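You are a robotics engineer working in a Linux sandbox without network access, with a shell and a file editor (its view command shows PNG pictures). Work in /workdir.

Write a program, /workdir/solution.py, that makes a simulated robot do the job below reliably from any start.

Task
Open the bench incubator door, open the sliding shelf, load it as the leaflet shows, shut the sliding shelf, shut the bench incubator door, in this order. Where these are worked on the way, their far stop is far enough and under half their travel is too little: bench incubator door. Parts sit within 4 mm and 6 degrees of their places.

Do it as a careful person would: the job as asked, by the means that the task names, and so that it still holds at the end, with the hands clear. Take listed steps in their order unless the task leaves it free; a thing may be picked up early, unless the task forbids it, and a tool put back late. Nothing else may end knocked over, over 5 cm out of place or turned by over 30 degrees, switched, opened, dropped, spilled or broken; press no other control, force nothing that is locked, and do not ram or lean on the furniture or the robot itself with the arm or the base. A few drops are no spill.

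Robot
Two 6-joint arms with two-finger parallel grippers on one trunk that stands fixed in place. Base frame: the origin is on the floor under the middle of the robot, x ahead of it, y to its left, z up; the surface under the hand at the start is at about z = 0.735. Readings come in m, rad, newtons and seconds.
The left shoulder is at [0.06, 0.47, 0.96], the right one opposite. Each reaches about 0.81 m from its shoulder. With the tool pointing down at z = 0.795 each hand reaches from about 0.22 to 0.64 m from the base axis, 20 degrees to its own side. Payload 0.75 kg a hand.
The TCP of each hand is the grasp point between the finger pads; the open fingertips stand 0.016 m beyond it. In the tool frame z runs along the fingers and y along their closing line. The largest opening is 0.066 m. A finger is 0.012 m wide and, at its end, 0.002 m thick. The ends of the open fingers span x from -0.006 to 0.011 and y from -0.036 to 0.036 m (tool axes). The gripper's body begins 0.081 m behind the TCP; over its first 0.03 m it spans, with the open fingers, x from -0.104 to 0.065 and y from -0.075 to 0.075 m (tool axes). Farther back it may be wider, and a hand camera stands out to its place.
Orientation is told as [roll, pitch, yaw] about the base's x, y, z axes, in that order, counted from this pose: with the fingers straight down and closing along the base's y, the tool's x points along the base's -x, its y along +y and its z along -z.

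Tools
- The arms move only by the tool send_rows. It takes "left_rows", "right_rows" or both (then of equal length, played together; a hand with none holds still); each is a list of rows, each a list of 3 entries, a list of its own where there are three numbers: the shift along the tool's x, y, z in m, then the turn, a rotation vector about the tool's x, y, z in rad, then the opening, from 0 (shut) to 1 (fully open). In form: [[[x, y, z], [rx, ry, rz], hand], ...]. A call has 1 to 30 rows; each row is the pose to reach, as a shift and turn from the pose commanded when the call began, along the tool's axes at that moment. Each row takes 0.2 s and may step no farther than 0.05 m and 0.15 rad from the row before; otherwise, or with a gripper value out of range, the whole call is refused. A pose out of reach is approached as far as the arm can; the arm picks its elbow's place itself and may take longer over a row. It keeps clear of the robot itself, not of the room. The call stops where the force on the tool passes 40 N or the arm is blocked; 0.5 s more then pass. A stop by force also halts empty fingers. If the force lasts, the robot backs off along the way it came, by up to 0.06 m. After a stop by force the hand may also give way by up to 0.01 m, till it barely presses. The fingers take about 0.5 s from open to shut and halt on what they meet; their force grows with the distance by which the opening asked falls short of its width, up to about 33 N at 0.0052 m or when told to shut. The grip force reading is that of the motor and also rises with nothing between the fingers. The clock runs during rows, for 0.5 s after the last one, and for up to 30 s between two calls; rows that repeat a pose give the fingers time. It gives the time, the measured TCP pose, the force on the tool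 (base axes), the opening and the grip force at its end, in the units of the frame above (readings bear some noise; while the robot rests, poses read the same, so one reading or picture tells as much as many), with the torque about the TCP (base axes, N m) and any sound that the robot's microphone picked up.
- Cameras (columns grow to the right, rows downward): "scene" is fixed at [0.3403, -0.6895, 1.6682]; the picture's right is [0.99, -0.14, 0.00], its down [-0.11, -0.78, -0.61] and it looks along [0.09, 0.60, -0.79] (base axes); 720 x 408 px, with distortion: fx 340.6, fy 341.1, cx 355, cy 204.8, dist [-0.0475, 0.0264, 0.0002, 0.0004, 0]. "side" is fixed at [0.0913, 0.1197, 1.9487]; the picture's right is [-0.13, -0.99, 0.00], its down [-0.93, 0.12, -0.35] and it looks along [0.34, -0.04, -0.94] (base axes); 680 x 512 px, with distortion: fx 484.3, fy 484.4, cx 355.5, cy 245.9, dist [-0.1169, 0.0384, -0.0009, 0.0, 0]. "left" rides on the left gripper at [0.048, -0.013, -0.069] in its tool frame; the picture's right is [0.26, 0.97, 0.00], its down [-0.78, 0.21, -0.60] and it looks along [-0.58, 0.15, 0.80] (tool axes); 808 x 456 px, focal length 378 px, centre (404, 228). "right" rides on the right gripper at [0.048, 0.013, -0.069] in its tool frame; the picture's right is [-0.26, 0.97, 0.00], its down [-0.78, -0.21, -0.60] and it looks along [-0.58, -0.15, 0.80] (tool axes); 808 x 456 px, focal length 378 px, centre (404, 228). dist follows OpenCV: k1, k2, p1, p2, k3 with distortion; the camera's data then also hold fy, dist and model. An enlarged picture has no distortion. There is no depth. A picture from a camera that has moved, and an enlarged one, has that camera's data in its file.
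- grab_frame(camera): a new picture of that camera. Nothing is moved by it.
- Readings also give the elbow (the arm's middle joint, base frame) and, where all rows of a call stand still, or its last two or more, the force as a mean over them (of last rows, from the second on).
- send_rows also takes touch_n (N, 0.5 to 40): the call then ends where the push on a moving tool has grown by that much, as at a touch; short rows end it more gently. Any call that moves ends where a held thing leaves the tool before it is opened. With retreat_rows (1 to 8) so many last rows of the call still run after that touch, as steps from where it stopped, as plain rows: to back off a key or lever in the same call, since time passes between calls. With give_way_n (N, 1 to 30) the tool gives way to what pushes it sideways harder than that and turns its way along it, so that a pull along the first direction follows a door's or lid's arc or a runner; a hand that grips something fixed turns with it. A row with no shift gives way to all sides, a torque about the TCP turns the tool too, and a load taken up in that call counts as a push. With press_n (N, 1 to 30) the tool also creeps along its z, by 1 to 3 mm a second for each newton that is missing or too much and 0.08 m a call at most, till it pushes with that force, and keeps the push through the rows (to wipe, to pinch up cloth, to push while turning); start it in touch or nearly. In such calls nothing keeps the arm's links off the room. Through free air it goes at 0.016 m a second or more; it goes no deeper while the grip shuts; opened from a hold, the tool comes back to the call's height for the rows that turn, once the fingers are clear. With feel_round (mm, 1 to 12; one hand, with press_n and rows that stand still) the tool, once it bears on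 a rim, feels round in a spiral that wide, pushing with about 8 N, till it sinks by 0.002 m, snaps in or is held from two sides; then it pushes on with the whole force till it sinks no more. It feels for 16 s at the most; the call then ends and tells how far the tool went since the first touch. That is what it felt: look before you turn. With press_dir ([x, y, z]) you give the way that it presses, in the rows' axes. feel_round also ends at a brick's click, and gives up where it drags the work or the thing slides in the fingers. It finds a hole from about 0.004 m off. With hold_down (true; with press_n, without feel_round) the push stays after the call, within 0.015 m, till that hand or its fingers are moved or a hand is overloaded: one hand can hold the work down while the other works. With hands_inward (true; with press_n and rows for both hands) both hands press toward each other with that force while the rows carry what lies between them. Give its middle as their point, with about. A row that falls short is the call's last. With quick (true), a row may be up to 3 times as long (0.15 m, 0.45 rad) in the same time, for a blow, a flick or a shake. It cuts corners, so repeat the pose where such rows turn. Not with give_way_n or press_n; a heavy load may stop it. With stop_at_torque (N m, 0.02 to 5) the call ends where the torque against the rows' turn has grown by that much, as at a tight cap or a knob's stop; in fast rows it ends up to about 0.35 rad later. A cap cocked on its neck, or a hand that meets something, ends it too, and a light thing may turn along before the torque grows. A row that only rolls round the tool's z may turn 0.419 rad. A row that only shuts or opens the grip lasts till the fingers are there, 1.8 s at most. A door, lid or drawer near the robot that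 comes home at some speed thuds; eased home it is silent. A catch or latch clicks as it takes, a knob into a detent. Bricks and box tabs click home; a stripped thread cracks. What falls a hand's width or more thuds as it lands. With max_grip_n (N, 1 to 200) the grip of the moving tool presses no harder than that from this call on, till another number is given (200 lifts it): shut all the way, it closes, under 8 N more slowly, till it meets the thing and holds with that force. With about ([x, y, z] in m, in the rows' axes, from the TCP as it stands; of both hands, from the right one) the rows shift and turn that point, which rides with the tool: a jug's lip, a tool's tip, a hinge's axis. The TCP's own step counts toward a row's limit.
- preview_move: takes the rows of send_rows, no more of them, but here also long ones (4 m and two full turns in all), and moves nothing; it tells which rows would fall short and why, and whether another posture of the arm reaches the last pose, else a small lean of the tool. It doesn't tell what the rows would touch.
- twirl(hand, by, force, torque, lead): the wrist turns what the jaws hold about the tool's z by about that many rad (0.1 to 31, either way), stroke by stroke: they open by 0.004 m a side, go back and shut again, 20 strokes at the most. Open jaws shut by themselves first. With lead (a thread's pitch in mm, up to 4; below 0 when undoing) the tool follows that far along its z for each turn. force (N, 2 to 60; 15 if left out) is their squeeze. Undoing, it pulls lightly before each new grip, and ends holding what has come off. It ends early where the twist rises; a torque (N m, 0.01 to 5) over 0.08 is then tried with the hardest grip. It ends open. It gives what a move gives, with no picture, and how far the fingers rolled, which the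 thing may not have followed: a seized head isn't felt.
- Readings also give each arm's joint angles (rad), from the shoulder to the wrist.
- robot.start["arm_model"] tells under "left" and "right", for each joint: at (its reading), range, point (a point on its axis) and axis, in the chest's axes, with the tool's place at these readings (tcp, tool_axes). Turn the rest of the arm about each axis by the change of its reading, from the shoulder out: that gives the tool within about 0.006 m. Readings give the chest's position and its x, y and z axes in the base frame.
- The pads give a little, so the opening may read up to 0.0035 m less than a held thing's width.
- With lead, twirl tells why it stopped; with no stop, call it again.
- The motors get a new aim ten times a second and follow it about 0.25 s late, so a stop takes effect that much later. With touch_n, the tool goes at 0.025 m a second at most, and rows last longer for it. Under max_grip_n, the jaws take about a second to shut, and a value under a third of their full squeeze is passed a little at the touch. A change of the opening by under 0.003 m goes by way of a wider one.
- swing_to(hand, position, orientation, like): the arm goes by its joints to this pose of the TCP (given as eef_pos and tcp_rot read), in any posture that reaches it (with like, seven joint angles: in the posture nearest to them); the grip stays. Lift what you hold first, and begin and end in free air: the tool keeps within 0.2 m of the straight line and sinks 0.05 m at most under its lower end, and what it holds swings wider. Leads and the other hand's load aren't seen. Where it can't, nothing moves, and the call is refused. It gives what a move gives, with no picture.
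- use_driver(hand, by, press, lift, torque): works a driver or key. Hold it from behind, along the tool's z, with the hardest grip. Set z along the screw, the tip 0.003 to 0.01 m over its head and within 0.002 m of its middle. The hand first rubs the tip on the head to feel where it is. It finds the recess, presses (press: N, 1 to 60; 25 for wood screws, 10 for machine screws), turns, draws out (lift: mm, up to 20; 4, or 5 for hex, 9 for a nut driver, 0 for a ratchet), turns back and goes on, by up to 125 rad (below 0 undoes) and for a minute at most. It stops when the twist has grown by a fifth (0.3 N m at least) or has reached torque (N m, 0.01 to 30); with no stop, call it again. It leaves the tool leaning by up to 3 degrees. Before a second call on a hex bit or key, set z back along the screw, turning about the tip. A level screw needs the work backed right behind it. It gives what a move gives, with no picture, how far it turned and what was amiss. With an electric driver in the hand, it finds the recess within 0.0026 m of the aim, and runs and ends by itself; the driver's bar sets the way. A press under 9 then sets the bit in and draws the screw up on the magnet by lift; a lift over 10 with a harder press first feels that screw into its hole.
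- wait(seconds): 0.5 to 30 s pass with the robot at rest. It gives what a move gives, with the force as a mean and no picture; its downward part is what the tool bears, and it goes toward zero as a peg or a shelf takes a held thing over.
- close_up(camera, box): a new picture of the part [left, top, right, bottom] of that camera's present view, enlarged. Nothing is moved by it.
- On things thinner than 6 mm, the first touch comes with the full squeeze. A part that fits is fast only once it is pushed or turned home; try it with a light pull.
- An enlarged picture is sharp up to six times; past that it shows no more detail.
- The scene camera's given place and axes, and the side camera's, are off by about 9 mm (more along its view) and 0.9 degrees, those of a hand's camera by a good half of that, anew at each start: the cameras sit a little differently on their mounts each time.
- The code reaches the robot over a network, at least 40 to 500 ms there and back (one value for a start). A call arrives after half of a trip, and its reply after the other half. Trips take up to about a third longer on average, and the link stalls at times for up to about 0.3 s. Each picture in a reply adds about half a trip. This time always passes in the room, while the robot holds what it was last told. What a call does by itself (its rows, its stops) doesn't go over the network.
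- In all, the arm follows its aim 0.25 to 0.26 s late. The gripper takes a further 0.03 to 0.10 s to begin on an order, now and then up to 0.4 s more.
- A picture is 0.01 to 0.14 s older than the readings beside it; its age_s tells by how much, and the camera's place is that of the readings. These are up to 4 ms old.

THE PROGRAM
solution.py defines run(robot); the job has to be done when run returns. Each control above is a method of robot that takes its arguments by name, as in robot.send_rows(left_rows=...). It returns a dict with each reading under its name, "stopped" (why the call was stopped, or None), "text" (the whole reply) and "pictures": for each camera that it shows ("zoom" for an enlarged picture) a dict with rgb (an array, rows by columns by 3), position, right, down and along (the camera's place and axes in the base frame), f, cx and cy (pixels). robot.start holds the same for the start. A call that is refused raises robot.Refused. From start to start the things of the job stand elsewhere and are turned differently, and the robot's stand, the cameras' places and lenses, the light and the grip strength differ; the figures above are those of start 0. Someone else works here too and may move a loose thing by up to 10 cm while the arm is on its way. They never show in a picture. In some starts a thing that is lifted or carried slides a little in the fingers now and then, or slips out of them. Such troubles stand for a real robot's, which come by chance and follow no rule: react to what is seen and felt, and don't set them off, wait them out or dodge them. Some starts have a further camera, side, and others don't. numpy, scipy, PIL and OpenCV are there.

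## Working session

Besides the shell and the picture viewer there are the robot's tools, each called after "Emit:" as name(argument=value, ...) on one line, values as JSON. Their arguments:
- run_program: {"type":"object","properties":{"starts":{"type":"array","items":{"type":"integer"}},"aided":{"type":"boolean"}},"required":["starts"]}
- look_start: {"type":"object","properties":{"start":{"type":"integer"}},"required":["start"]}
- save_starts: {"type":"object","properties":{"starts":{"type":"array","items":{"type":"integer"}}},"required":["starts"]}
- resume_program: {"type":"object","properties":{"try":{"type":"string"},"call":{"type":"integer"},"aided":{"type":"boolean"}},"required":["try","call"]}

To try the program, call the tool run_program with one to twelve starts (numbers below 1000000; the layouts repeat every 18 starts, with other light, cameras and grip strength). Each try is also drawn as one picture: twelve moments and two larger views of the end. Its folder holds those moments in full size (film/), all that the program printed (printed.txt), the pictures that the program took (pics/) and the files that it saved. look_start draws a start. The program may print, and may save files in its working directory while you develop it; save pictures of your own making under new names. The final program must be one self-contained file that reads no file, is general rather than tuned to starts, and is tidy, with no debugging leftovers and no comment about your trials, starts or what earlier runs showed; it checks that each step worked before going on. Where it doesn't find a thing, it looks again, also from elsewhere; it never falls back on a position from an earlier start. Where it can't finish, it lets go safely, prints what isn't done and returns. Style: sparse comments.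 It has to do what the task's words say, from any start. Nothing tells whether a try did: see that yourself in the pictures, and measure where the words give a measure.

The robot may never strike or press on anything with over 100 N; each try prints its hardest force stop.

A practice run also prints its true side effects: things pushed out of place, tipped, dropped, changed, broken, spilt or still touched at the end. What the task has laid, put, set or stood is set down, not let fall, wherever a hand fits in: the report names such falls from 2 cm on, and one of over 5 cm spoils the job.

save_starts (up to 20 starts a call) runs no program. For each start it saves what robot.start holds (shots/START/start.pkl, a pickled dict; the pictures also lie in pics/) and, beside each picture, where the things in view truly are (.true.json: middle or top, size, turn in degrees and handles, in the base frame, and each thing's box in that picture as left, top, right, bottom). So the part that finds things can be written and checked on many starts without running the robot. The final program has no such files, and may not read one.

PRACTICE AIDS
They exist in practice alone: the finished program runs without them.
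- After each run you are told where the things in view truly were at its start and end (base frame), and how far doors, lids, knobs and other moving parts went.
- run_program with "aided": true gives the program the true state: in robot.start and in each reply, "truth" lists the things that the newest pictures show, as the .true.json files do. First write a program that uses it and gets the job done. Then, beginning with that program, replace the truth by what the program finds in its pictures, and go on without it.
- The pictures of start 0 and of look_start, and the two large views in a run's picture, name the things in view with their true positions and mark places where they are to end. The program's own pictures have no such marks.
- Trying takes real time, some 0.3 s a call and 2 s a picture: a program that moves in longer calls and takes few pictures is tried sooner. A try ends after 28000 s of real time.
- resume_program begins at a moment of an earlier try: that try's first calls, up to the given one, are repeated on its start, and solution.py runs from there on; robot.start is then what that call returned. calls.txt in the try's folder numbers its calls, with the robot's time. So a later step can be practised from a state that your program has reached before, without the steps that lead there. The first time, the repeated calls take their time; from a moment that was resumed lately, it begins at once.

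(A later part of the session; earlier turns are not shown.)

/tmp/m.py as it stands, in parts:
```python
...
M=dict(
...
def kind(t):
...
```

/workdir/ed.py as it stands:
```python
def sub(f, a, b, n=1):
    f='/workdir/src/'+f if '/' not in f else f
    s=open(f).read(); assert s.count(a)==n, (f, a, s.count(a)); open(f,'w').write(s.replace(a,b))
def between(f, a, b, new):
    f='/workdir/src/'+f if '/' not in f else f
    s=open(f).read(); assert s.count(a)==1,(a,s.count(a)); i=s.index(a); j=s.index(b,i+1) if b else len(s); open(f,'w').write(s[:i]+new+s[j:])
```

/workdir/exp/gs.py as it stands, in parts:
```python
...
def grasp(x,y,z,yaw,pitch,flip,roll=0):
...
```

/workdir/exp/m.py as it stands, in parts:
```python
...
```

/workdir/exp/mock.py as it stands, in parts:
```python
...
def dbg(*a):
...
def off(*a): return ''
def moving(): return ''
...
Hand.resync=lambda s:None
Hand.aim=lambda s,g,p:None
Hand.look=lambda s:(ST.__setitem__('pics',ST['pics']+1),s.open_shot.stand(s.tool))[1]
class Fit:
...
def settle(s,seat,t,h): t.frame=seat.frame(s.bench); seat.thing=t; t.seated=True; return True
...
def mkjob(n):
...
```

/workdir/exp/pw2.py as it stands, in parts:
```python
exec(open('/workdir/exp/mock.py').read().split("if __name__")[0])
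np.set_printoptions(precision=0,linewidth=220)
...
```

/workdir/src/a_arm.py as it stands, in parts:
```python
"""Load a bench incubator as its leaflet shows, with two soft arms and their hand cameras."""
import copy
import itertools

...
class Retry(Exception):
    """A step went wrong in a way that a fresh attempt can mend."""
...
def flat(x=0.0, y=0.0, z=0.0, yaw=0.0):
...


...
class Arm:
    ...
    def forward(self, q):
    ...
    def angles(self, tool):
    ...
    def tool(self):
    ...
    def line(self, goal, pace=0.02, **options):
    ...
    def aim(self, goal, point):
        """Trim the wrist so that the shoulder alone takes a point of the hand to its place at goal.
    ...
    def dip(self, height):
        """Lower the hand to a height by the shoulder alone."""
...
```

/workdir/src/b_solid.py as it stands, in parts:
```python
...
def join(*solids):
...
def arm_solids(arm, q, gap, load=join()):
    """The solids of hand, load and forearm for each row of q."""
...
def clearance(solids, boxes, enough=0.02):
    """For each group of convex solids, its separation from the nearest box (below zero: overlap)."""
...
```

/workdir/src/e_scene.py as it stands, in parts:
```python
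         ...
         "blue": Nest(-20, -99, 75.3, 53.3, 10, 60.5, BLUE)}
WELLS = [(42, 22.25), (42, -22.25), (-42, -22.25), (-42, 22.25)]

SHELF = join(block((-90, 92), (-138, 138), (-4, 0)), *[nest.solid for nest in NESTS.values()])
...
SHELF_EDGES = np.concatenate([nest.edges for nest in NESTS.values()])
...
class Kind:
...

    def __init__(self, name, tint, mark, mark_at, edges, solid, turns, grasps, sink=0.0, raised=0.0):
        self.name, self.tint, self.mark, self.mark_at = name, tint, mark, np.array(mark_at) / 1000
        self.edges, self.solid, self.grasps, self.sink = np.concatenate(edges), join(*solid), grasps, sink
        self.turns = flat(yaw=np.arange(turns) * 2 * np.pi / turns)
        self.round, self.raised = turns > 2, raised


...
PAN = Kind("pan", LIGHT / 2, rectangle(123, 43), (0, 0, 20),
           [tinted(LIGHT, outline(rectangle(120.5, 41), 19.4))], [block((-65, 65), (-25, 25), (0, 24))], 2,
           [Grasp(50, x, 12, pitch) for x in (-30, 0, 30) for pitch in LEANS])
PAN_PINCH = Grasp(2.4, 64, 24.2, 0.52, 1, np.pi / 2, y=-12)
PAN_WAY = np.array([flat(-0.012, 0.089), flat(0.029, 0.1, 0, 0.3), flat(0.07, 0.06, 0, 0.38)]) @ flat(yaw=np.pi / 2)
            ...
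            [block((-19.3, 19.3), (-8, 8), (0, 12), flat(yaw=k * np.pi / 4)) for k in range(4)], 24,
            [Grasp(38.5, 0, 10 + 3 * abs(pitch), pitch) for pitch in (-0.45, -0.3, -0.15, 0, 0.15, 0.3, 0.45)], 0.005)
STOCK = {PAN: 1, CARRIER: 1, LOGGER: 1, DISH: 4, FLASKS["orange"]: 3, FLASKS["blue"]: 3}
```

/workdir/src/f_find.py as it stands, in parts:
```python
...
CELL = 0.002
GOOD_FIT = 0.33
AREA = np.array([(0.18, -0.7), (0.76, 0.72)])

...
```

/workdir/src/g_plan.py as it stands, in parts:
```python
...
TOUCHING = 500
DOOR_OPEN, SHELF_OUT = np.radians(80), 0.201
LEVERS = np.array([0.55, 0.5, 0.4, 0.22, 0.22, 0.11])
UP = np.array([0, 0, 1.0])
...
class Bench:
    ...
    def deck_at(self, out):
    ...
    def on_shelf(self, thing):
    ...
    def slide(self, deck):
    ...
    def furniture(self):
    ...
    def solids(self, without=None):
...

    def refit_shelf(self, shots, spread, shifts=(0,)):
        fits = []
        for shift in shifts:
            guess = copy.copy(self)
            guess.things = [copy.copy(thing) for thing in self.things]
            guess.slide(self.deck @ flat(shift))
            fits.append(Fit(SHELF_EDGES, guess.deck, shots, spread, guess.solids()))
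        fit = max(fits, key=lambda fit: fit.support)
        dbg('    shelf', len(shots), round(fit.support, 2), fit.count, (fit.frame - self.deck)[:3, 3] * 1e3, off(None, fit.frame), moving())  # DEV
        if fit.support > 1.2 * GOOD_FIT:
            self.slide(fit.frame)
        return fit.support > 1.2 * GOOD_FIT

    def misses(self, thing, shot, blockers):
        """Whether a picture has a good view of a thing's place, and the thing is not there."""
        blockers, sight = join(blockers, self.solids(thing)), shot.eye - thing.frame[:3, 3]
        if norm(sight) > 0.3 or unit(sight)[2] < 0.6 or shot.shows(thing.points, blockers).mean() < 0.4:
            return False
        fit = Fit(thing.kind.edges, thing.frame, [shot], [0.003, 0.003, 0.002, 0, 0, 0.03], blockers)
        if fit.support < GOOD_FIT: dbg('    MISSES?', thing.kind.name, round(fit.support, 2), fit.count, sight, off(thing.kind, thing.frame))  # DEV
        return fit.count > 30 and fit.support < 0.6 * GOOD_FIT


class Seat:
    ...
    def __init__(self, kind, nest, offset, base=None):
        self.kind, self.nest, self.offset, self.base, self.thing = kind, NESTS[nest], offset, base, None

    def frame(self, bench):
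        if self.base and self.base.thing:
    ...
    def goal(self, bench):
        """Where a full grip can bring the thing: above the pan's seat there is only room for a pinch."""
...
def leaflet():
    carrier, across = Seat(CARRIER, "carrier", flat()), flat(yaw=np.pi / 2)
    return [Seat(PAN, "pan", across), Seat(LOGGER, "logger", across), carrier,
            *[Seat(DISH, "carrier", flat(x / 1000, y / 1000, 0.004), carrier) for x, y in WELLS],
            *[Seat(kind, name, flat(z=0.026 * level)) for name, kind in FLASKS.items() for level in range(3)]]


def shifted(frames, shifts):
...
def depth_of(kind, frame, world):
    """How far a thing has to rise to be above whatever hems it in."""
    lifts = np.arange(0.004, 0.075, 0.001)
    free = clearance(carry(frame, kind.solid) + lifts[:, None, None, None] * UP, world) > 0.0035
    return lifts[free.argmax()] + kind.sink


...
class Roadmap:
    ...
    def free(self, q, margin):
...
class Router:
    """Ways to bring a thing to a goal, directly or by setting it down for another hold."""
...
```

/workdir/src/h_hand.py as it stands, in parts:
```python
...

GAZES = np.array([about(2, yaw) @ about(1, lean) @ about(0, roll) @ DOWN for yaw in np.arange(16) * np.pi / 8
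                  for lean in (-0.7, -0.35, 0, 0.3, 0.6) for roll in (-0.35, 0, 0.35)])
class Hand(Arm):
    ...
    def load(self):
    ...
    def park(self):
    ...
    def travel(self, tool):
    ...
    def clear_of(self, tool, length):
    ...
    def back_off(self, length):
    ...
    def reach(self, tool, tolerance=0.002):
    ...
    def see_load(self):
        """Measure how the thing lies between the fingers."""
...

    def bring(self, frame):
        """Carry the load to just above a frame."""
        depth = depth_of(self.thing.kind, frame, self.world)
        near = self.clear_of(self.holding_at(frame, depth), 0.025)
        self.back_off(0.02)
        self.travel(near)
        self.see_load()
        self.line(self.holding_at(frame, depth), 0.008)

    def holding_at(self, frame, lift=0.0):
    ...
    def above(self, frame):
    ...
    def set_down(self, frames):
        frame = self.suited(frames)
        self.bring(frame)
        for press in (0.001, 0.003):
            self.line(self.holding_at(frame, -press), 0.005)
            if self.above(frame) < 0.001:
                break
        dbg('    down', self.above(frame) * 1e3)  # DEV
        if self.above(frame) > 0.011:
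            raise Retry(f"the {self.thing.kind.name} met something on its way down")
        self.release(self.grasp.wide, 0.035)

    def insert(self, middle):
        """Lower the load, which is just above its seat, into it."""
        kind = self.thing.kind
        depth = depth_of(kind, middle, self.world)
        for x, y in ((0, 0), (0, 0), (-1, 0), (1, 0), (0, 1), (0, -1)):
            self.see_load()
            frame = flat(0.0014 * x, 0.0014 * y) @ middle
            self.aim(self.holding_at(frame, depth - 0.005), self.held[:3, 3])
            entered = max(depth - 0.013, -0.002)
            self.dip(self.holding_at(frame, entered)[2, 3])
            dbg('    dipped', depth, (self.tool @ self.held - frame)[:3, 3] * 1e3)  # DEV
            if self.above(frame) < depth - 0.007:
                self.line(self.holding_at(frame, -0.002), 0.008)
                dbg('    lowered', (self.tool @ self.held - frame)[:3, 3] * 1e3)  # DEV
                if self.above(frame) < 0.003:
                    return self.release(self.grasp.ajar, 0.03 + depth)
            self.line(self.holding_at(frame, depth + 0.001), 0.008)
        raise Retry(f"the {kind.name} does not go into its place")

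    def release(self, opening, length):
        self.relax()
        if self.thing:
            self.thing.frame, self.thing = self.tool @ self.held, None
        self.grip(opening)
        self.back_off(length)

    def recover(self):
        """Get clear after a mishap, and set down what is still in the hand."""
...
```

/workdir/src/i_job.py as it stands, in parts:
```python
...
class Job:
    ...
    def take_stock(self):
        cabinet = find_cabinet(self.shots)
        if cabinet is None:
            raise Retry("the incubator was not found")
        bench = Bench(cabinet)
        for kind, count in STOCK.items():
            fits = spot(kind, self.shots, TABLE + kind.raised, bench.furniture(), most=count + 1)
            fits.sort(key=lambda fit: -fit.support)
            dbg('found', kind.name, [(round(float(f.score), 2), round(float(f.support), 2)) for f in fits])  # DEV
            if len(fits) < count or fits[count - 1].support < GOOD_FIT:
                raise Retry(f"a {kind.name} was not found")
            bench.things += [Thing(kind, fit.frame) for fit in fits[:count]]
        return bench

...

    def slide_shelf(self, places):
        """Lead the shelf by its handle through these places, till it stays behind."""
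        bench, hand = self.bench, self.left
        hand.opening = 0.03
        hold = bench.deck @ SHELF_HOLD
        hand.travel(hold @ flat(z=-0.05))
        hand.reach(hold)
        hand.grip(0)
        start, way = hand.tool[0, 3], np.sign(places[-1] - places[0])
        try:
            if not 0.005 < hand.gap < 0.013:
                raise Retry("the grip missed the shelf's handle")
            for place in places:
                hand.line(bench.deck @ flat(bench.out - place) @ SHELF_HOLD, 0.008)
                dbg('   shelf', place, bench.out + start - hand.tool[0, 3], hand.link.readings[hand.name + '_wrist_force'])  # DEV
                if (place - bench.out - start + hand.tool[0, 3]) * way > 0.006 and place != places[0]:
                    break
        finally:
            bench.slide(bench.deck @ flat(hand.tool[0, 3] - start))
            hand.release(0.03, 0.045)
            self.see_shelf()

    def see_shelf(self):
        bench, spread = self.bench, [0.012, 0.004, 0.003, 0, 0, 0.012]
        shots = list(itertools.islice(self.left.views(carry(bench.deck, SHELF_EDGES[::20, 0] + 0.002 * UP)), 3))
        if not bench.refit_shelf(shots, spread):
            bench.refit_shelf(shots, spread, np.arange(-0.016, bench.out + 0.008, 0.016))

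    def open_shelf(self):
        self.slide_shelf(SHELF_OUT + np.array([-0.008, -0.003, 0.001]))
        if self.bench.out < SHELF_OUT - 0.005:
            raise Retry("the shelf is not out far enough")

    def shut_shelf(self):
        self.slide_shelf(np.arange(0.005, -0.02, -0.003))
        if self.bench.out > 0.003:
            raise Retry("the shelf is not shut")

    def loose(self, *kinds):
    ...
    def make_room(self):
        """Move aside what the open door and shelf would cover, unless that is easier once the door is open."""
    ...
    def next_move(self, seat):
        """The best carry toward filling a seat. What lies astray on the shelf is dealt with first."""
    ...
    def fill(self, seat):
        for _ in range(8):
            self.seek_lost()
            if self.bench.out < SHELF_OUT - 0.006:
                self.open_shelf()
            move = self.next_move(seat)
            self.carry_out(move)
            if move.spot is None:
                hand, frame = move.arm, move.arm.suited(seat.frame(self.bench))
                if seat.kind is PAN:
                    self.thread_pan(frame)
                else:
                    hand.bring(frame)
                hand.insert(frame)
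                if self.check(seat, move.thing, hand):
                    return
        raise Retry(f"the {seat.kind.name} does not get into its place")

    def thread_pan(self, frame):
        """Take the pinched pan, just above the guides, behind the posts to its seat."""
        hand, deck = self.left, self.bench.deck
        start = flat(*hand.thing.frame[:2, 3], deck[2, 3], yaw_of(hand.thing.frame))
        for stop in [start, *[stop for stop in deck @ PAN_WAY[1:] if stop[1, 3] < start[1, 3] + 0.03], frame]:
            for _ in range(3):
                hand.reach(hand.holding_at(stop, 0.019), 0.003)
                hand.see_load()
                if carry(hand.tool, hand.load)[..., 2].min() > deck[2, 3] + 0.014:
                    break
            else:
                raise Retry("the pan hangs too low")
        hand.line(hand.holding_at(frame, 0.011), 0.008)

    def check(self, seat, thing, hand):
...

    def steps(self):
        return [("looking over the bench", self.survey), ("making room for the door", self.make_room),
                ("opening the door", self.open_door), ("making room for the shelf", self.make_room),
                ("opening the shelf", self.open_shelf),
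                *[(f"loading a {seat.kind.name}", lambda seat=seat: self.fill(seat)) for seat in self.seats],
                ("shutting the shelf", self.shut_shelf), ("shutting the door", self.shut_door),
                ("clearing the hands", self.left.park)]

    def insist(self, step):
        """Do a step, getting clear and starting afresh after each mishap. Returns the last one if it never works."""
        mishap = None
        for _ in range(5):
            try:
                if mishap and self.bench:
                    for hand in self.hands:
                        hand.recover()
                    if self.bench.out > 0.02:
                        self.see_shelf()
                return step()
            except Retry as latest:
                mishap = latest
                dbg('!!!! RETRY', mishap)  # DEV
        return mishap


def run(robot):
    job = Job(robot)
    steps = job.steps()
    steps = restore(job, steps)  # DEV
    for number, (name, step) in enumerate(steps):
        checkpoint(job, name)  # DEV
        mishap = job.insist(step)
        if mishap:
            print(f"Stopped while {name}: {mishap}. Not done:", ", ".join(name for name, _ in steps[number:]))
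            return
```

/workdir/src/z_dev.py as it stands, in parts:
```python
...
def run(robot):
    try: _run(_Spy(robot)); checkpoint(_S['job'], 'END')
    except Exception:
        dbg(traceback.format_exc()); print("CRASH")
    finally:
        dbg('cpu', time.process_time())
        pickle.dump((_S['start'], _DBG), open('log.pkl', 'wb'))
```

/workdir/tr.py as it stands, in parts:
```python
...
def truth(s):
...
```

View /workdir/v/a.png

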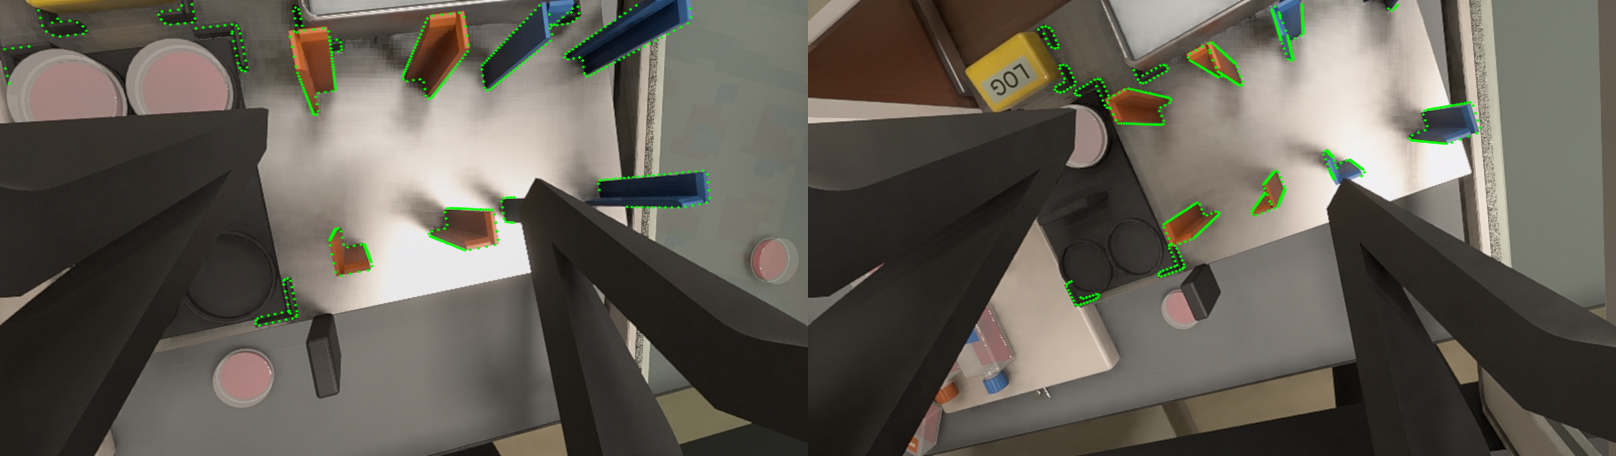

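```bash
cd /workdir; cat > /tmp/e.py <<'E'
import sys; sys.path.insert(0,'/workdir')
from ed import *
between('g_plan.py','    def refit_shelf','    def misses','''    def with_deck(self, deck):
        other = copy.copy(self)
        other.things = [copy.copy(thing) for thing in self.things]
        other.slide(deck)
        return other

    def refit_shelf(self, shots, spread, shifts=(0,)):
        guesses = [self.deck @ flat(shift) for shift in shifts]
        for _ in range(2):
            fit = max((Fit(SHELF_EDGES, deck, shots, spread, self.with_deck(deck).solids()) for deck in guesses),
                      key=lambda fit: fit.support)
            guesses = [fit.frame]
        dbg('    shelf', len(shots), round(fit.support, 2), fit.count, (fit.frame - self.deck)[:3, 3] * 1e3, off(None, fit.frame), moving())  # DEV
        if fit.support > POOR_FIT:
            self.slide(fit.frame)
        return fit.support > POOR_FIT

''')
sub('f_find.py','GOOD_FIT = 0.33\n','GOOD_FIT, POOR_FIT = 0.33, 0.2\n')
sub('g_plan.py','0.6 * GOOD_FIT','POOR_FIT')
sub('i_job.py','0.6 * GOOD_FIT','POOR_FIT')
sub('g_plan.py','''NESTS[nest], offset, base, None
''','''NESTS[nest], offset, base, None
        self.depth = WELL_DEPTH if base else self.nest.height - offset[2, 3]
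''')
sub('g_plan.py','flat(x / 1000, y / 1000, 0.004), carrier) for x, y in WELLS]','flat(*well), carrier) for well in WELLS]')
sub('e_scene.py','WELLS = [(42, 22.25), (42, -22.25), (-42, -22.25), (-42, 22.25)]\n','WELLS = np.array([(42, 22.25, 6), (42, -22.25, 6), (-42, -22.25, 6), (-42, 22.25, 6)]) / 1000\nWELL_DEPTH = 0.0032\n')
sub('e_scene.py',', grasps, sink=0.0, raised=0.0',', grasps, raised=0.0')
sub('e_scene.py','self.grasps, self.sink = np.concatenate(edges), join(*solid), grasps, sink','self.grasps = np.concatenate(edges), join(*solid), grasps')
sub('e_scene.py','0.3, 0.45)], 0.005)','0.3, 0.45)])')
sub('g_plan.py','lifts[free.argmax()] + kind.sink','lifts[free.argmax()]')
sub('h_hand.py','''        depth = depth_of(self.thing.kind, frame, self.world)
        near = self.clear_of(self.holding_at(frame, depth), 0.025)
        self.back_off(0.02)
        self.travel(near)
        self.see_load()
        self.line(self.holding_at(frame, depth), 0.008)
''','''        near = self.clear_of(self.holding_at(frame, height), 0.025)
        self.back_off(0.02)
        self.travel(near)
        self.see_load()
''')
sub('h_hand.py','''    def bring(self, frame):
        """Carry the load to just above a frame."""''','''    def bring(self, frame, height):
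        """Carry the load to where a short straight move leads to this height above a frame."""''')
sub('h_hand.py','''        self.bring(frame)
''','''        height = depth_of(self.thing.kind, frame, self.world) + 0.002
        self.bring(frame, height)
        self.line(self.holding_at(frame, height), 0.008)
''')
between('h_hand.py','    def insert(','    def release','''    def insert(self, middle, depth):
        """Lower the load, which is just above its seat, between guides of this depth."""
        for x, y in ((0, 0), (0, 0), (-1, 0), (1, 0), (0, 1), (0, -1)):
            frame = flat(0.0014 * x, 0.0014 * y) @ middle
            self.reach(self.holding_at(frame, depth + HOVER), 0.003)
            self.see_load()
            self.aim(self.holding_at(frame, depth - 0.001), self.held[:3, 3])
            self.dip(self.holding_at(frame, max(depth - 0.01, -0.002))[2, 3])
            dbg('    dipped', depth, (self.tool @ self.held - frame)[:3, 3] * 1e3)  # DEV
            if self.above(frame) < max(depth - 0.003, 0.6 * depth):
                if self.above(frame) > 0.0025:
                    self.line(self.holding_at(frame, -0.002), 0.008)
                    dbg('    lowered', (self.tool @ self.held - frame)[:3, 3] * 1e3)  # DEV
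                if self.above(frame) < 0.003 + 0.1 * depth:
                    return self.release(self.grasp.ajar, 0.035 + depth)
        raise Retry(f"the {self.thing.kind.name} does not go into its place")

''')
sub('h_hand.py','GAZES = np.array','HOVER = 0.006\nGAZES = np.array')
sub('i_job.py','''                    hand.bring(frame)
                hand.insert(frame)''','''                    hand.bring(frame, seat.depth + HOVER)
                hand.insert(frame, seat.depth)''')
sub('i_job.py','''        hand.line(hand.holding_at(frame, 0.011), 0.008)
''','')
sub('i_job.py','(f"loading a {seat.kind.name}"','(f"loading one {seat.kind.name}"')
sub('i_job.py','f"a {kind.name} was not found"','f"not every {kind.name} was found"')
sub('z_dev.py',"dbg('cpu', time.process_time())","dbg('cpu', time.process_time(), 'MB', __import__('resource').getrusage(0).ru_maxrss // 1024)")
E
python3 /tmp/e.py; export OMP_NUM_THREADS=1; K=6 python3 exp/mock.py 4;  ./mk.sh 'def experiment(job, steps): _S["step"] += 2; return steps[2:]'
```

```text
4 the dish does not get into its place {'rows': 1359, 'pics': 53, 'moves': 8, 'worst': np.float64(46.70611936842582), 'margin': 0.02} 7
```

Emit:
resume_program(try="021_start4", call=576, aided=true)

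```text
start 4: the program ran to its end; ended at 1942 s after 322 calls; force stops 1, the hardest at 40 N; side effects: none; picture: runs/022_start4/film.png
truly, at the start (base frame, m): bench incubator door middle [0.498, 0.061, 0.871], turned to 0.0 degrees (shut 0.0, open 150.0); sliding shelf middle [0.628, 0.047, 0.824], slid to 0.0 (shut 0.0, open 0.235); orange-capped flask middle [0.328, 0.451, 0.772], turned -90.0 degrees; blue-capped flask middle [0.324, 0.371, 0.772], turned -94.0 degrees; orange-capped flask middle [0.324, 0.285, 0.772], turned -88.0 degrees; blue-capped flask middle [0.452, 0.455, 0.772], turned -92.0 degrees; blue-capped flask middle [0.45, 0.372, 0.772], turned 99.0 degrees; orange-capped flask middle [0.449, 0.295, 0.772], turned -93.0 degrees; dish carrier middle [0.505, -0.228, 0.752], turned 42.0 degrees; small culture dish middle [0.352, -0.025, 0.741], turned -68.0 degrees; small culture dish middle [0.411, -0.348, 0.741], turned -27.0 degrees; small culture dish middle [0.288, -0.282, 0.741], turned -40.0 degrees; small culture dish middle [0.486, -0.395, 0.741], turned 15.0 degrees; wick pan middle [0.383, 0.086, 0.747], turned -58.0 degrees; temperature logger middle [0.329, -0.396, 0.745], turned -68.0 degrees
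truly, at the end (base frame, m): bench incubator door middle [0.498, 0.061, 0.871], turned to -0.0 degrees (shut 0.0, open 150.0); sliding shelf middle [0.628, 0.047, 0.824], slid to -0.0 (shut 0.0, open 0.235); orange-capped flask middle [0.596, 0.039, 0.888], turned -90.0 degrees; blue-capped flask middle [0.596, -0.048, 0.862], turned -91.0 degrees; orange-capped flask middle [0.596, 0.038, 0.862], turned -90.0 degrees; blue-capped flask middle [0.596, -0.048, 0.836], turned -91.0 degrees; blue-capped flask middle [0.596, -0.047, 0.888], turned -90.0 degrees; orange-capped flask middle [0.596, 0.039, 0.836], turned -90.0 degrees; dish carrier middle [0.61, 0.138, 0.84], turned 90.0 degrees; small culture dish middle [0.652, 0.116, 0.835], turned 168.0 degrees; small culture dish middle [0.288, -0.282, 0.741], turned -40.0 degrees; small culture dish middle [0.486, -0.395, 0.741], turned 15.0 degrees; wick pan middle [0.691, -0.002, 0.835], turned -90.0 degrees; temperature logger middle [0.701, 0.14, 0.833], turned 90.0 degrees; light switch rocker middle [0.45, 0.695, 1.193], turned to 7.0 degrees (shut -7.0, open 7.0)
truly, parts that move: bench incubator door turns from 0 (shut) to 150 (open) degrees: 0 at the start, 0 to 79.7 on the way, -0 at the end; sliding shelf slides from 0 (shut) to 235 (open) mm: 0 at the start, 0 to 196 on the way, -0 at the end; light switch rocker turns from -7 (shut) to 7 (open) degrees: 7 at the start, 7 to 7 on the way, 7 at the end
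```

```bash
cd /workdir; ./lg 022_start4 | grep -v '\] reach\|\] aim\|\] fit\|MISSES\|gripped' | cut -c1-190
```

```text
[576] resumed /workdir/runs/021_start4/state_576_1235.8.pkl 1234.3
[580] ==== STEP 12 loading one orange flask t 1237.9 cpu 1
[580] MOVE orange flask left 9 (50, 0, 20, 0, 1, 0.0, 0.0) [465.1 294.6] None
[590] load orange flask 0.57 180 [0.1 0.3 0.3 -1.9 6.4 -4.9] 0.0487 [-0.4, 0.5, -0.8] 0.3deg tilt0
[594] load orange flask 0.57 180 [-0. 0. -0.1 -1.2 -5.5 0.4] 0.0487 [0.1, -0.5, -0.6] 0.0deg tilt0
[596] load orange flask 0.57 180 [0. -0. -0. -1. 0. 0.1] 0.0487 [0.4, 0.2, -0.2] 0.0deg tilt0
[604] dipped 0.0605 [0.7 -0.5 58.8]
[607] load orange flask 0.56 179 [-0. -0. -0.1 -0.9 -36.3 0.4] 0.0487 [-0.2, -0.3, -0.1] -0.0deg tilt2
[614] dipped 0.0605 [0.4 -0.3 58.3]
[617] load orange flask 0.57 181 [-0. 0. -0.1 -1.3 -27.9 -0.3] 0.0487 [0.0, -0.1, 0.3] 0.1deg tilt2
[620] dipped 0.0605 [0.5 -0.6 59.5]
[622] load orange flask 0.57 181 [-0. -0. 0. -0.9 -1.9 0.4] 0.0487 [-0.5, 0.2, -0.1] -0.2deg tilt0
[626] dipped 0.0605 [0.7 0. 54.1]
[627] lowered [1.2 -0.1 0.7]
[635] shelf 2 0.4 707 [3.9 -0. -0.] [-0.4 0.3 -0.5] [79.6, 0.1954]
[635] CHECK 0.69 347 [-3.6 1.3 -0.6 -0.2 -4.8 -0.2] [0.2, -0.3, -0.6] 0.1deg tilt0 seat [1.4, -1.4, -0.5] 0.0deg tilt0 err [-1.2 1. -0.2] 0.1079
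[636] ==== STEP 13 loading one orange flask t 1354.2 cpu 4
[636] MOVE orange flask left 2 (50, 0, 20, -0.25, 1, 0.0, 0.0) [254.3 573.5] None
[646] load orange flask 0.56 180 [-0.6 0.2 -0.6 -1.8 -0.9 2.6] 0.0489 [-0.4, -0.9, -0.0] 0.4deg tilt0
[651] load orange flask 0.61 180 [-0.1 0.1 0. -1. -2.1 -1.] 0.0489 [0.2, -0.6, -0.0] 0.5deg tilt0
[653] load orange flask 0.63 179 [-0. 0. 0. -1.1 -0.2 -0.7] 0.0489 [0.4, -0.4, 0.4] 0.3deg tilt0
[657] dipped 0.0345 [-0.8 -0. 25.4]
[658] lowered [-0.9 -0.9 0.3]
[667] shelf 2 0.42 544 [-0.1 0. 0.] [-0.6 0.3 -0.5] [79.6, 0.1953]
[667] CHECK 0.64 350 [0.5 1.3 -0.1 -1.6 6.2 -0.8] [0.1, -0.2, -0.3] -0.5deg tilt0 seat [0.3, -0.4, -0.5] 0.0deg tilt0 err [-0.1 0.3 0.2] 0.2983
[668] ==== STEP 14 loading one orange flask t 1427.8 cpu 7
[668] MOVE orange flask left 1 (50, 0, 20, 0, 0, 0.0, 0.0) [344.9 451.8] None
[677] load orange flask 0.73 114 [0.1 0.2 -0.5 1.4 4.2 -3.7] 0.0489 [-0.3, -0.6, 0.0] -0.3deg tilt0
[681] load orange flask 0.75 114 [-0. 0. 0. 0.3 -0.2 0.2] 0.0489 [-0.2, -0.5, 0.4] -0.1deg tilt0
[683] load orange flask 0.74 114 [-0. 0. 0. 0.2 0.4 -0.2] 0.0489 [0.5, -0.6, -0.0] 0.3deg tilt0
[685] dipped 0.0085 [-0.8 0.3 0.8]
[693] shelf 2 0.39 484 [0.1 -0. 0.] [-0.7 0.3 -0.5] [79.6, 0.1952]
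[693] CHECK 0.61 366 [-0.4 0.6 -0. -10.3 -8.1 5.1] [-0.7, -0.8, 0.4] 0.4deg tilt0 seat [0.4, -1.4, -0.5] 0.0deg tilt0 err [-1.1 0.5 0.9] 1.1517
[694] ==== STEP 15 loading one blue flask t 1479.3 cpu 10
[694] MOVE blue flask left 78 (21, -51, 15, -0.55, 0, 0.0, -0.55) [468.4 455.] None
[704] load blue flask 0.52 54 [-1.1 0.4 1.3 0.2 -44.4 0.7] 0.0194 [0.8, 0.6, -0.5] 1.6deg tilt2
[710] load blue flask 0.5 55 [0. -0. 0.1 0.1 5.1 0.] 0.0194 [0.8, -0.1, 0.4] 1.0deg tilt1
[712] load blue flask 0.54 56 [-0.1 0.1 0.1 0.2 -0.2 0.3] 0.0194 [1.4, -0.1, -0.1] 1.0deg tilt1
[718] dipped 0.0605 [0.2 1.1 52.8]
[719] lowered [1.4 0.4 0.3]
[727] shelf 2 0.48 594 [0.3 -0. 0.] [-0.4 0.3 -0.5] [79.6, 0.1951]
[727] CHECK 0.66 351 [-0.8 0.1 -0.2 -1.4 -6.1 -24.3] [1.1, -0.1, -0.5] 0.6deg tilt0 seat [0.7, -0.7, -0.5] 2.0deg tilt0 err [0.3 0.9 -0.2] 0.6979
[728] ==== STEP 16 loading one blue flask t 1558.9 cpu 13
[728] MOVE blue flask left 44 (21, -51, 15, -0.35, 0, 0.0, -0.45) [340.2 370.4] None
[738] load blue flask 0.46 74 [-0.1 -0. 0.6 1.4 -25.8 11.2] 0.0195 [0.3, 0.2, -0.1] 1.0deg tilt2
[743] load blue flask 0.64 74 [-0. 0.3 0.2 0.5 -1.5 3.8] 0.0195 [0.7, 0.1, -0.6] 0.7deg tilt0
[745] load blue flask 0.62 74 [-0.1 0.1 0.1 0.2 -0.5 1.5] 0.0195 [0.6, -0.2, 0.0] 0.1deg tilt0
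[748] dipped 0.0345 [-0.5 0.4 23.6]
[749] lowered [1.2 -0.2 0.2]
[757] shelf 2 0.41 369 [-0.2 0. -0.] [-0.7 0.3 -0.5] [79.6, 0.195]
[757] CHECK 0.64 338 [-1. 0.6 0.2 1.7 3.9 -25.1] [-0.2, -0.1, -0.1] 0.5deg tilt0 seat [-0.5, -0.7, -0.5] 2.0deg tilt0 err [0.3 0.9 0.3] 0.516
[758] ==== STEP 17 loading one blue flask t 1626.9 cpu 16
[758] MOVE blue flask left 31 (50, 0, 14, 0, 1, 0.0, 0.0) [444. 370.5] (([275., 25.]), 0.0)
[770] load blue flask 0.58 177 [0.2 0.2 0.1 1. 4.6 4.8] 0.049 [-0.4, -0.6, -0.7] 0.2deg tilt0
[775] load blue flask 0.57 177 [-0.2 0.1 0.1 -0.5 -7.2 0.] 0.049 [-0.4, -0.4, 0.5] -0.2deg tilt1
[777] down 0.3009
[780] MOVE blue flask right 9 (50, 8, 20, 0, 1, 0.0, 0.0) [274.1 25.1] None
[797] load blue flask 0.56 177 [-0.6 -0. 0.3 -2.4 -7.2 -8.2] 0.049 [0.5, 0.3, -0.3] -0.5deg tilt1
[802] load blue flask 0.54 177 [0.1 0. -0.1 -1.9 1.4 -1.8] 0.049 [0.3, -0.5, -0.2] 0.0deg tilt1
[804] load blue flask 0.54 177 [0. 0. -0.1 -1.4 0.8 -0.5] 0.049 [0.5, 0.2, 0.1] -0.3deg tilt0
[808] dipped 0.0085 [-0.2 -0.2 0.5]
[816] shelf 2 0.41 301 [0.6 -0. -0.] [-0.4 0.3 -0.5] [79.6, 0.1947]
[816] CHECK 0.64 366 [-0.2 -0.3 -0.2 0.4 -12.6 -2.1] [0.2, -0.8, 0.2] -0.0deg tilt0 seat [0.1, -1.7, -0.5] 0.0deg tilt0 err [0. 0.9 0.7] 0.9511
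[817] ==== STEP 18 shutting the shelf t 1765.7 cpu 23
[824] shelf 0.005 0.0077 [-14.3, 14.1, 5.1]
[825] shelf 0.002 0.0042 [-13.9, 13.5, 4.8]
[826] shelf -0.001 0.001 [-14.0, 15.7, 4.0]
[827] shelf -0.004 -0.0004 [-19.4, 19.4, 6.4]
[828] REPLY ['stopped in row 2 (left hand): the force on the tool passed its limit at 40 N (the readings are from after the stop); the commanded pose is now the measured one']
[839] shelf 3 0.2 929 [-0.8 -0.2 -0.6] [-0.4 0.3 -1.1] [79.5, -0.0]
[839] !!!! RETRY the left arm was stopped: stopped in row 2 (left hand): the force on the tool passed its limit at 40 N (the readings are from after the stop); the commanded pose is now the 
[845] shelf 0.005 0.0065 [16.0, -18.4, -8.2]
[846] shelf 0.002 0.0044 [-16.1, 13.9, 4.9]
[847] shelf -0.001 0.0015 [-14.3, 11.5, 6.1]
[848] shelf -0.004 -0.0001 [-15.1, 12.7, 5.5]
[849] shelf -0.007 -0.0007 [-25.8, 21.4, 9.2]
[859] shelf 3 0.19 903 [-1.1 -0.1 0.2] [-0.4 0.2 -0.9] [79.5, -0.0]
[859] shelf 3 0.18 871 [-6.1 -0.4 2.8] [-5.4 -0.1 1.7] [79.5, -0.0]
[860] ==== STEP 19 shutting the door t 1843.0 cpu 24
[869] door [59.9 59.5] [-10.3, -20.1, -0.9]
[876] see door 0.84 77 [59.5 59.1] [59.1, -0.0]
[883] door [1.5 1.3] [-5.8, 2.3, -0.1]
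[884] REPLY ['heard: click']
[884] door [0.8 0.6] [-16.7, 10.2, -5.1]
[885] door [0.1 0.1] [-9.7, 5.4, -0.6]
[886] door [-0.6 -0.] [-16.0, 6.3, 0.6]
[887] door [-1.3 -0.1] [-17.2, 7.7, 3.7]
[894] see door 0.75 143 [-0.1 0.] [-0.0, -0.0]
[895] ==== STEP 20 clearing the hands t 1929.7 cpu 26
[898] ==== STEP 21 END t 1941.5 cpu 26
[898] cpu 25.5839 MB 143
```

```bash
cd /workdir; grep -h '   shelf 0.[12]' runs/019*/dbg.txt | cut -c1-80; python3 - <<'E'
import json,glob,cv2,numpy as np
ims=[]
for n in range(18):
    f=glob.glob(f'/workdir/shots/{n}/pics/*scene.png')[0]; c=json.load(open(f[:-4]+'.json')); im=cv2.imread(f)
    import sys; sys.path.insert(0,'/workdir'); import tr
    y0=[t for t in tr.truth(n) if 'door' in t['name']][0]['pivot'][1]+.17
    g=glob.glob(f'/workdir/shots/{n}/pics/*side.png')
    if g: f=g[0]; c=json.load(open(f[:-4]+'.json')); im=cv2.imread(f)
    c=c.get('camera',c) if isinstance(c.get('camera'),dict) else c
    u,v=np.meshgrid(np.linspace(0,1,300),np.linspace(0,1,200))
    P=np.stack([.79-.27*v,y0+.64-.45*u,1.0-.22*v],-1)-c['position']
    L=P@np.array([c['right'],c['down'],c['along']]).T; f_=c.get('f',c.get('fx'))
    px=(L[...,:2]/L[...,2:]*f_+[c['cx'],c['cy']]).astype(np.float32)
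    ims.append(cv2.putText(cv2.remap(im,px[...,0],px[...,1],cv2.INTER_CUBIC),str(n),(3,15),0,.5,(0,160,0),2))
cv2.imwrite('/workdir/v/a.png',np.vstack([np.hstack(ims[i:i+6]) for i in (0,6,12)]))
E
```

```text
[200]    shelf 0.193 0.1938 [7.6, -14.8, -8.9]
[201]    shelf 0.198 0.1985 [7.5, -13.3, -9.3]
[202]    shelf 0.202 0.2023 [7.7, -14.6, -9.3]
[188]    shelf 0.193 0.1955 [7.3, -18.1, -8.1]
[189]    shelf 0.198 0.1976 [13.3, -21.6, -10.3]
[190]    shelf 0.202 0.1983 [19.0, -23.5, -12.8]
[205]    shelf 0.193 0.1937 [12.1, -25.8, -9.6]
[206]    shelf 0.198 0.1946 [18.8, -29.0, -12.9]
[207]    shelf 0.202 0.2015 [13.9, -24.3, -12.9]
```

View /workdir/v/a.png

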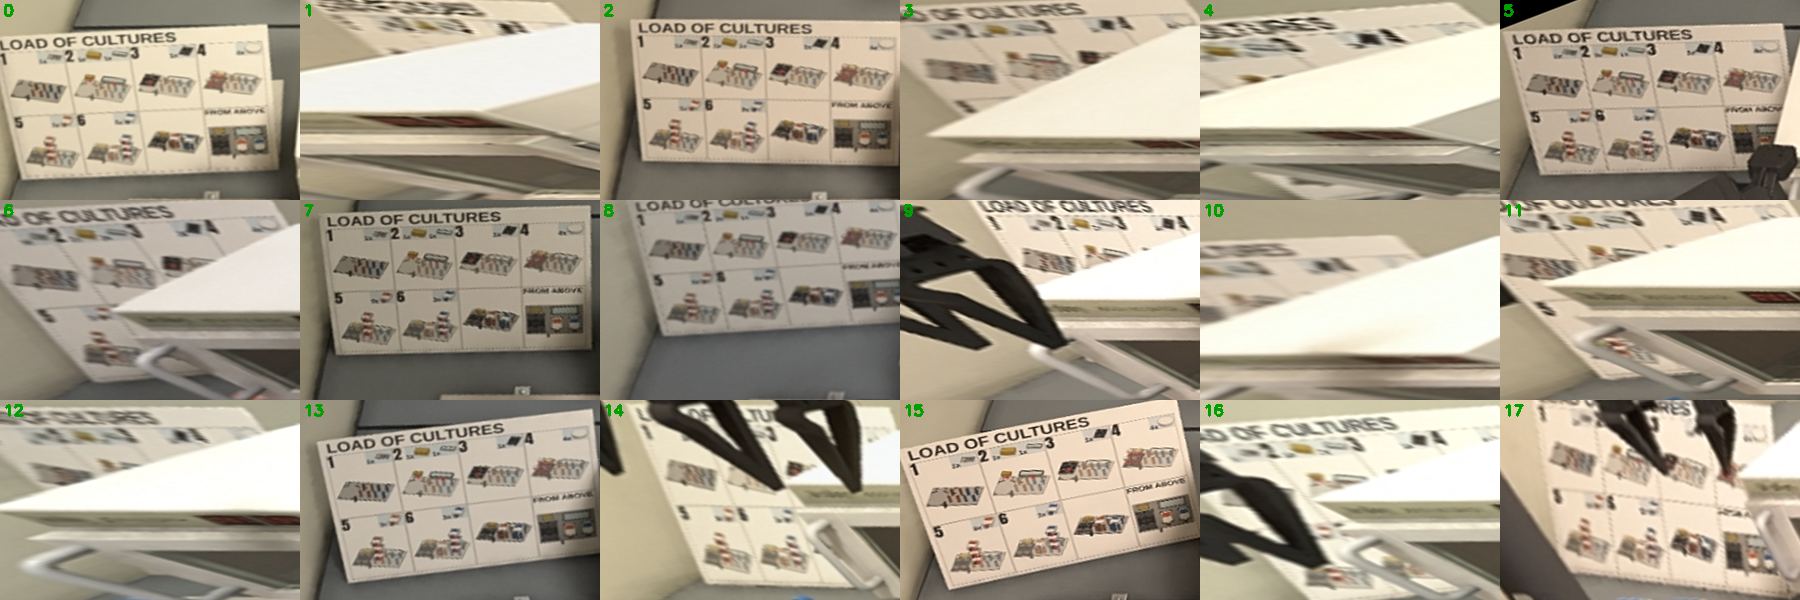

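```bash
cd /workdir; grep -h 'see shelf\|see door' runs/019*/dbg.txt | cut -c1-180; python3 - <<'E'
import re
s=open('/workdir/exp/mock.py').read()
s=s.replace("Hand.aim=lambda s,g,p:None","Hand.aim=lambda s,g,p:setattr(s,'aimed',s.angles(g))\nHand.dip=lambda s,z:s.line(shifted(s.tool,(z-s.tool[2,3]+.002)*UP))")
open('/workdir/exp/mock.py','w').write(s)
E
cat > exp/oc.py <<'E'
exec(open('/workdir/exp/mock.py').read().split("if __name__")[0])
np.set_printoptions(precision=0,linewidth=220)
for n in (4,2):
 for out in (.185,.189,.192,.195,.198,.201):
  J=mkjob(n); b=J.bench; b.angle=np.radians(79.5); b.deck=b.deck_at(out); r=[]
  for s in J.seats:
    t=J.loose(s.kind)[0]
    if s.kind is PAN:
        h=J.left; F=shifted(np.concatenate([between(a,c,5) for a,c in itertools.pairwise([*(b.deck@PAN_WAY),s.frame(b)])]),.02*UP)
        r+=[clearance(arm_solids(h,h.angles(f@PAN_PINCH.tool),.0024),b.furniture()).min()*1e3 for f in (F,s.frame(b)[None])]
    else: r.append(Router(J.hands,t,s.goal(b),b,b).there.min())
    settle(J,s,t,None)
  print(n,out,np.array(r))
E
OMP_NUM_THREADS=1 python3 exp/oc.py
```

```text
[175]    see door 0.83 89 [60.  60.4] [60.3, 0.0]
[191]    see door 0.48 107 [80.6 79.6] [80.2, 0.0]
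[213]    see shelf 3 0.48 1646 [-0.5  0.8  0.4  0.  -0.   0.2] [-0.5  0.8 -0.6] [80.1, 0.2024]
[160]    see door 0.88 105 [59.8 60. ] [59.8, 0.0]
[177]    see door 0.52 116 [79.9 79.9] [79.8, 0.0, 7.0]
[201]    see shelf 3 0.39 1377 [-1.4  0.3  0.1 -0.   0.   0.5] [-0.7  0.3 -0.5] [79.8, 0.199]
[159]    see door 0.71 91 [59.8 60.1] [59.9, 0.0]
[173]    see door 0.83 124 [79.3 79.2] [79.2, 0.0]
[219]    see shelf 3 0.37 1592 [-2.  -0.9  0.8 -0.   0.   3.1] [-1.2 -0.9 -1.3] [80.0, 0.2023]
4 0.185 [   2.    4.   32.    0.    6. 1045.    5.    5.    3.    0.    0.   38.   14.    5.]
4 0.189 [ 5.  4. 25.  0.  6. 55.  5.  5.  3.  0.  0. 39. 14.  7.]
4 0.192 [ 7.  4. 23.  0.  6. 43.  5.  5.  3.  0.  0. 40. 14.  7.]
4 0.195 [ 9.  4. 23.  0.  6. 37.  5.  5.  3.  0.  0. 41. 14.  7.]
4 0.198 [12.  4. 23.  0.  6. 35.  5.  5.  3.  0.  0. 43. 14.  7.]
4 0.201 [15.  4. 23.  0.  6. 23.  5.  5.  3.  0.  0. 43. 14.  7.]
2 0.185 [   2.    4.   32.    0.    6. 1045.    5.    5.   11.    0.    0.   36.   14.    5.]
2 0.189 [ 5.  4. 25.  0.  6. 55.  5.  5.  8.  0.  0. 37. 14.  6.]
2 0.192 [ 7.  4. 23.  0.  6. 42.  5.  5.  7.  0.  0. 38. 14.  4.]
2 0.195 [ 9.  4. 23.  0.  6. 36.  5.  5.  6.  0.  0. 39. 14.  5.]
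2 0.198 [12.  4. 23.  0.  6. 33.  5.  5.  5.  0.  0. 39. 14.  5.]
2 0.201 [15.  4. 23.  0.  6. 23.  5.  5.  5.  0.  0. 39. 14.  4.]
```

```bash
cd /workdir; cat > /tmp/e.py <<'E'
import sys; sys.path.insert(0,'/workdir')
from ed import *
sub('g_plan.py','DOOR_OPEN, SHELF_OUT = np.radians(80), 0.201','DOOR_OPEN, SHELF_OUT, SHELF_ENOUGH = np.radians(80), 0.201, 0.192')
sub('i_job.py','self.bench.out < SHELF_OUT - 0.005','self.bench.out < SHELF_ENOUGH')
sub('i_job.py','self.bench.out < SHELF_OUT - 0.006','self.bench.out < SHELF_ENOUGH')
sub('i_job.py','''    def slide_shelf(self, places):
        """Lead the shelf by its handle through these places, till it stays behind."""''','''    def slide_shelf(self, places, lag=0.0033):
        """Lead the shelf by its handle through these places, till it stays behind by lag."""''')
sub('i_job.py','* way > 0.006 and','* way > lag and')
sub('i_job.py','-0.003, 0.001]))','-0.003, 0.001]), 0.006)')
sub('i_job.py','''        self.slide_shelf(np.arange(0.005, -0.02, -0.003))
        if self.bench.out > 0.003:''','''        if self.bench.out > 0.002:
            self.slide_shelf(np.arange(0.004, -0.02, -0.002))
        if self.bench.out > 0.003:''')
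sub('i_job.py','''        bench, spread = self.bench, [0.012, 0.004, 0.003, 0, 0, 0.012]
''','''        bench, spread = self.bench, [0.012, 0.004, 0.003, 0, 0, 0.012]
        if bench.out < 0.05:
            return
''')
sub('i_job.py','''                    if self.bench.out > 0.02:
                        self.see_shelf()
''','''                    self.see_shelf()
''')
sub('i_job.py','''            move = self.next_move(seat)
''','''            move = self.next_move(seat)
            if move.cost > TOUCHING and not self.bench.on_shelf(move.thing):
                self.slide_shelf([0.055])
                self.make_room()
                self.open_shelf()
                move = self.next_move(seat)
''')
sub('i_job.py','''    def steps(self):''','''    def clear_hands(self):
        for hand in self.hands:
            hand.recover()
        for hand in self.hands:
            hand.park()

    def give_up(self):
        if self.bench and self.insist(self.clear_hands):
            for hand in self.hands:
                with contextlib.suppress(Retry):
                    hand.let_go()

    def steps(self):''')
sub('i_job.py','self.left.park)]','self.clear_hands)]')
sub('i_job.py','''        if mishap:
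            print(''','''        if mishap:
            job.give_up()
            print(''')
sub('a_arm.py','import copy\n','import contextlib\nimport copy\n')
open('/workdir/src/h_hand.py','a').write('''
    def let_go(self):
        """Lower the load where it is, till something bears it, and release it."""
        if self.thing:
            with contextlib.suppress(Retry):
                while (self.tool - self.forward(self.aimed))[2, 3] < 0.005:
                    self.line(shifted(self.forward(self.aimed), -0.004 * UP))
            self.release(self.grasp.ajar, 0.04)
''')
E
python3 /tmp/e.py; export OMP_NUM_THREADS=1; (python3 exp/mock.py 9 > /tmp/m1 2>&1 & python3 exp/mock.py 5; wait; cat /tmp/m1);  ./mk.sh; (while true; do free -m | sed -n 2p; sleep 60; done > /tmp/mem 2>&1 &)
```

```text
5 ok {'rows': 5467, 'pics': 129, 'moves': 20, 'worst': np.float64(201.15470476669077), 'margin': 0.02} 60
9 ok {'rows': 5576, 'pics': 133, 'moves': 21, 'worst': np.float64(140.27347937651064), 'margin': 0.015} 57
```

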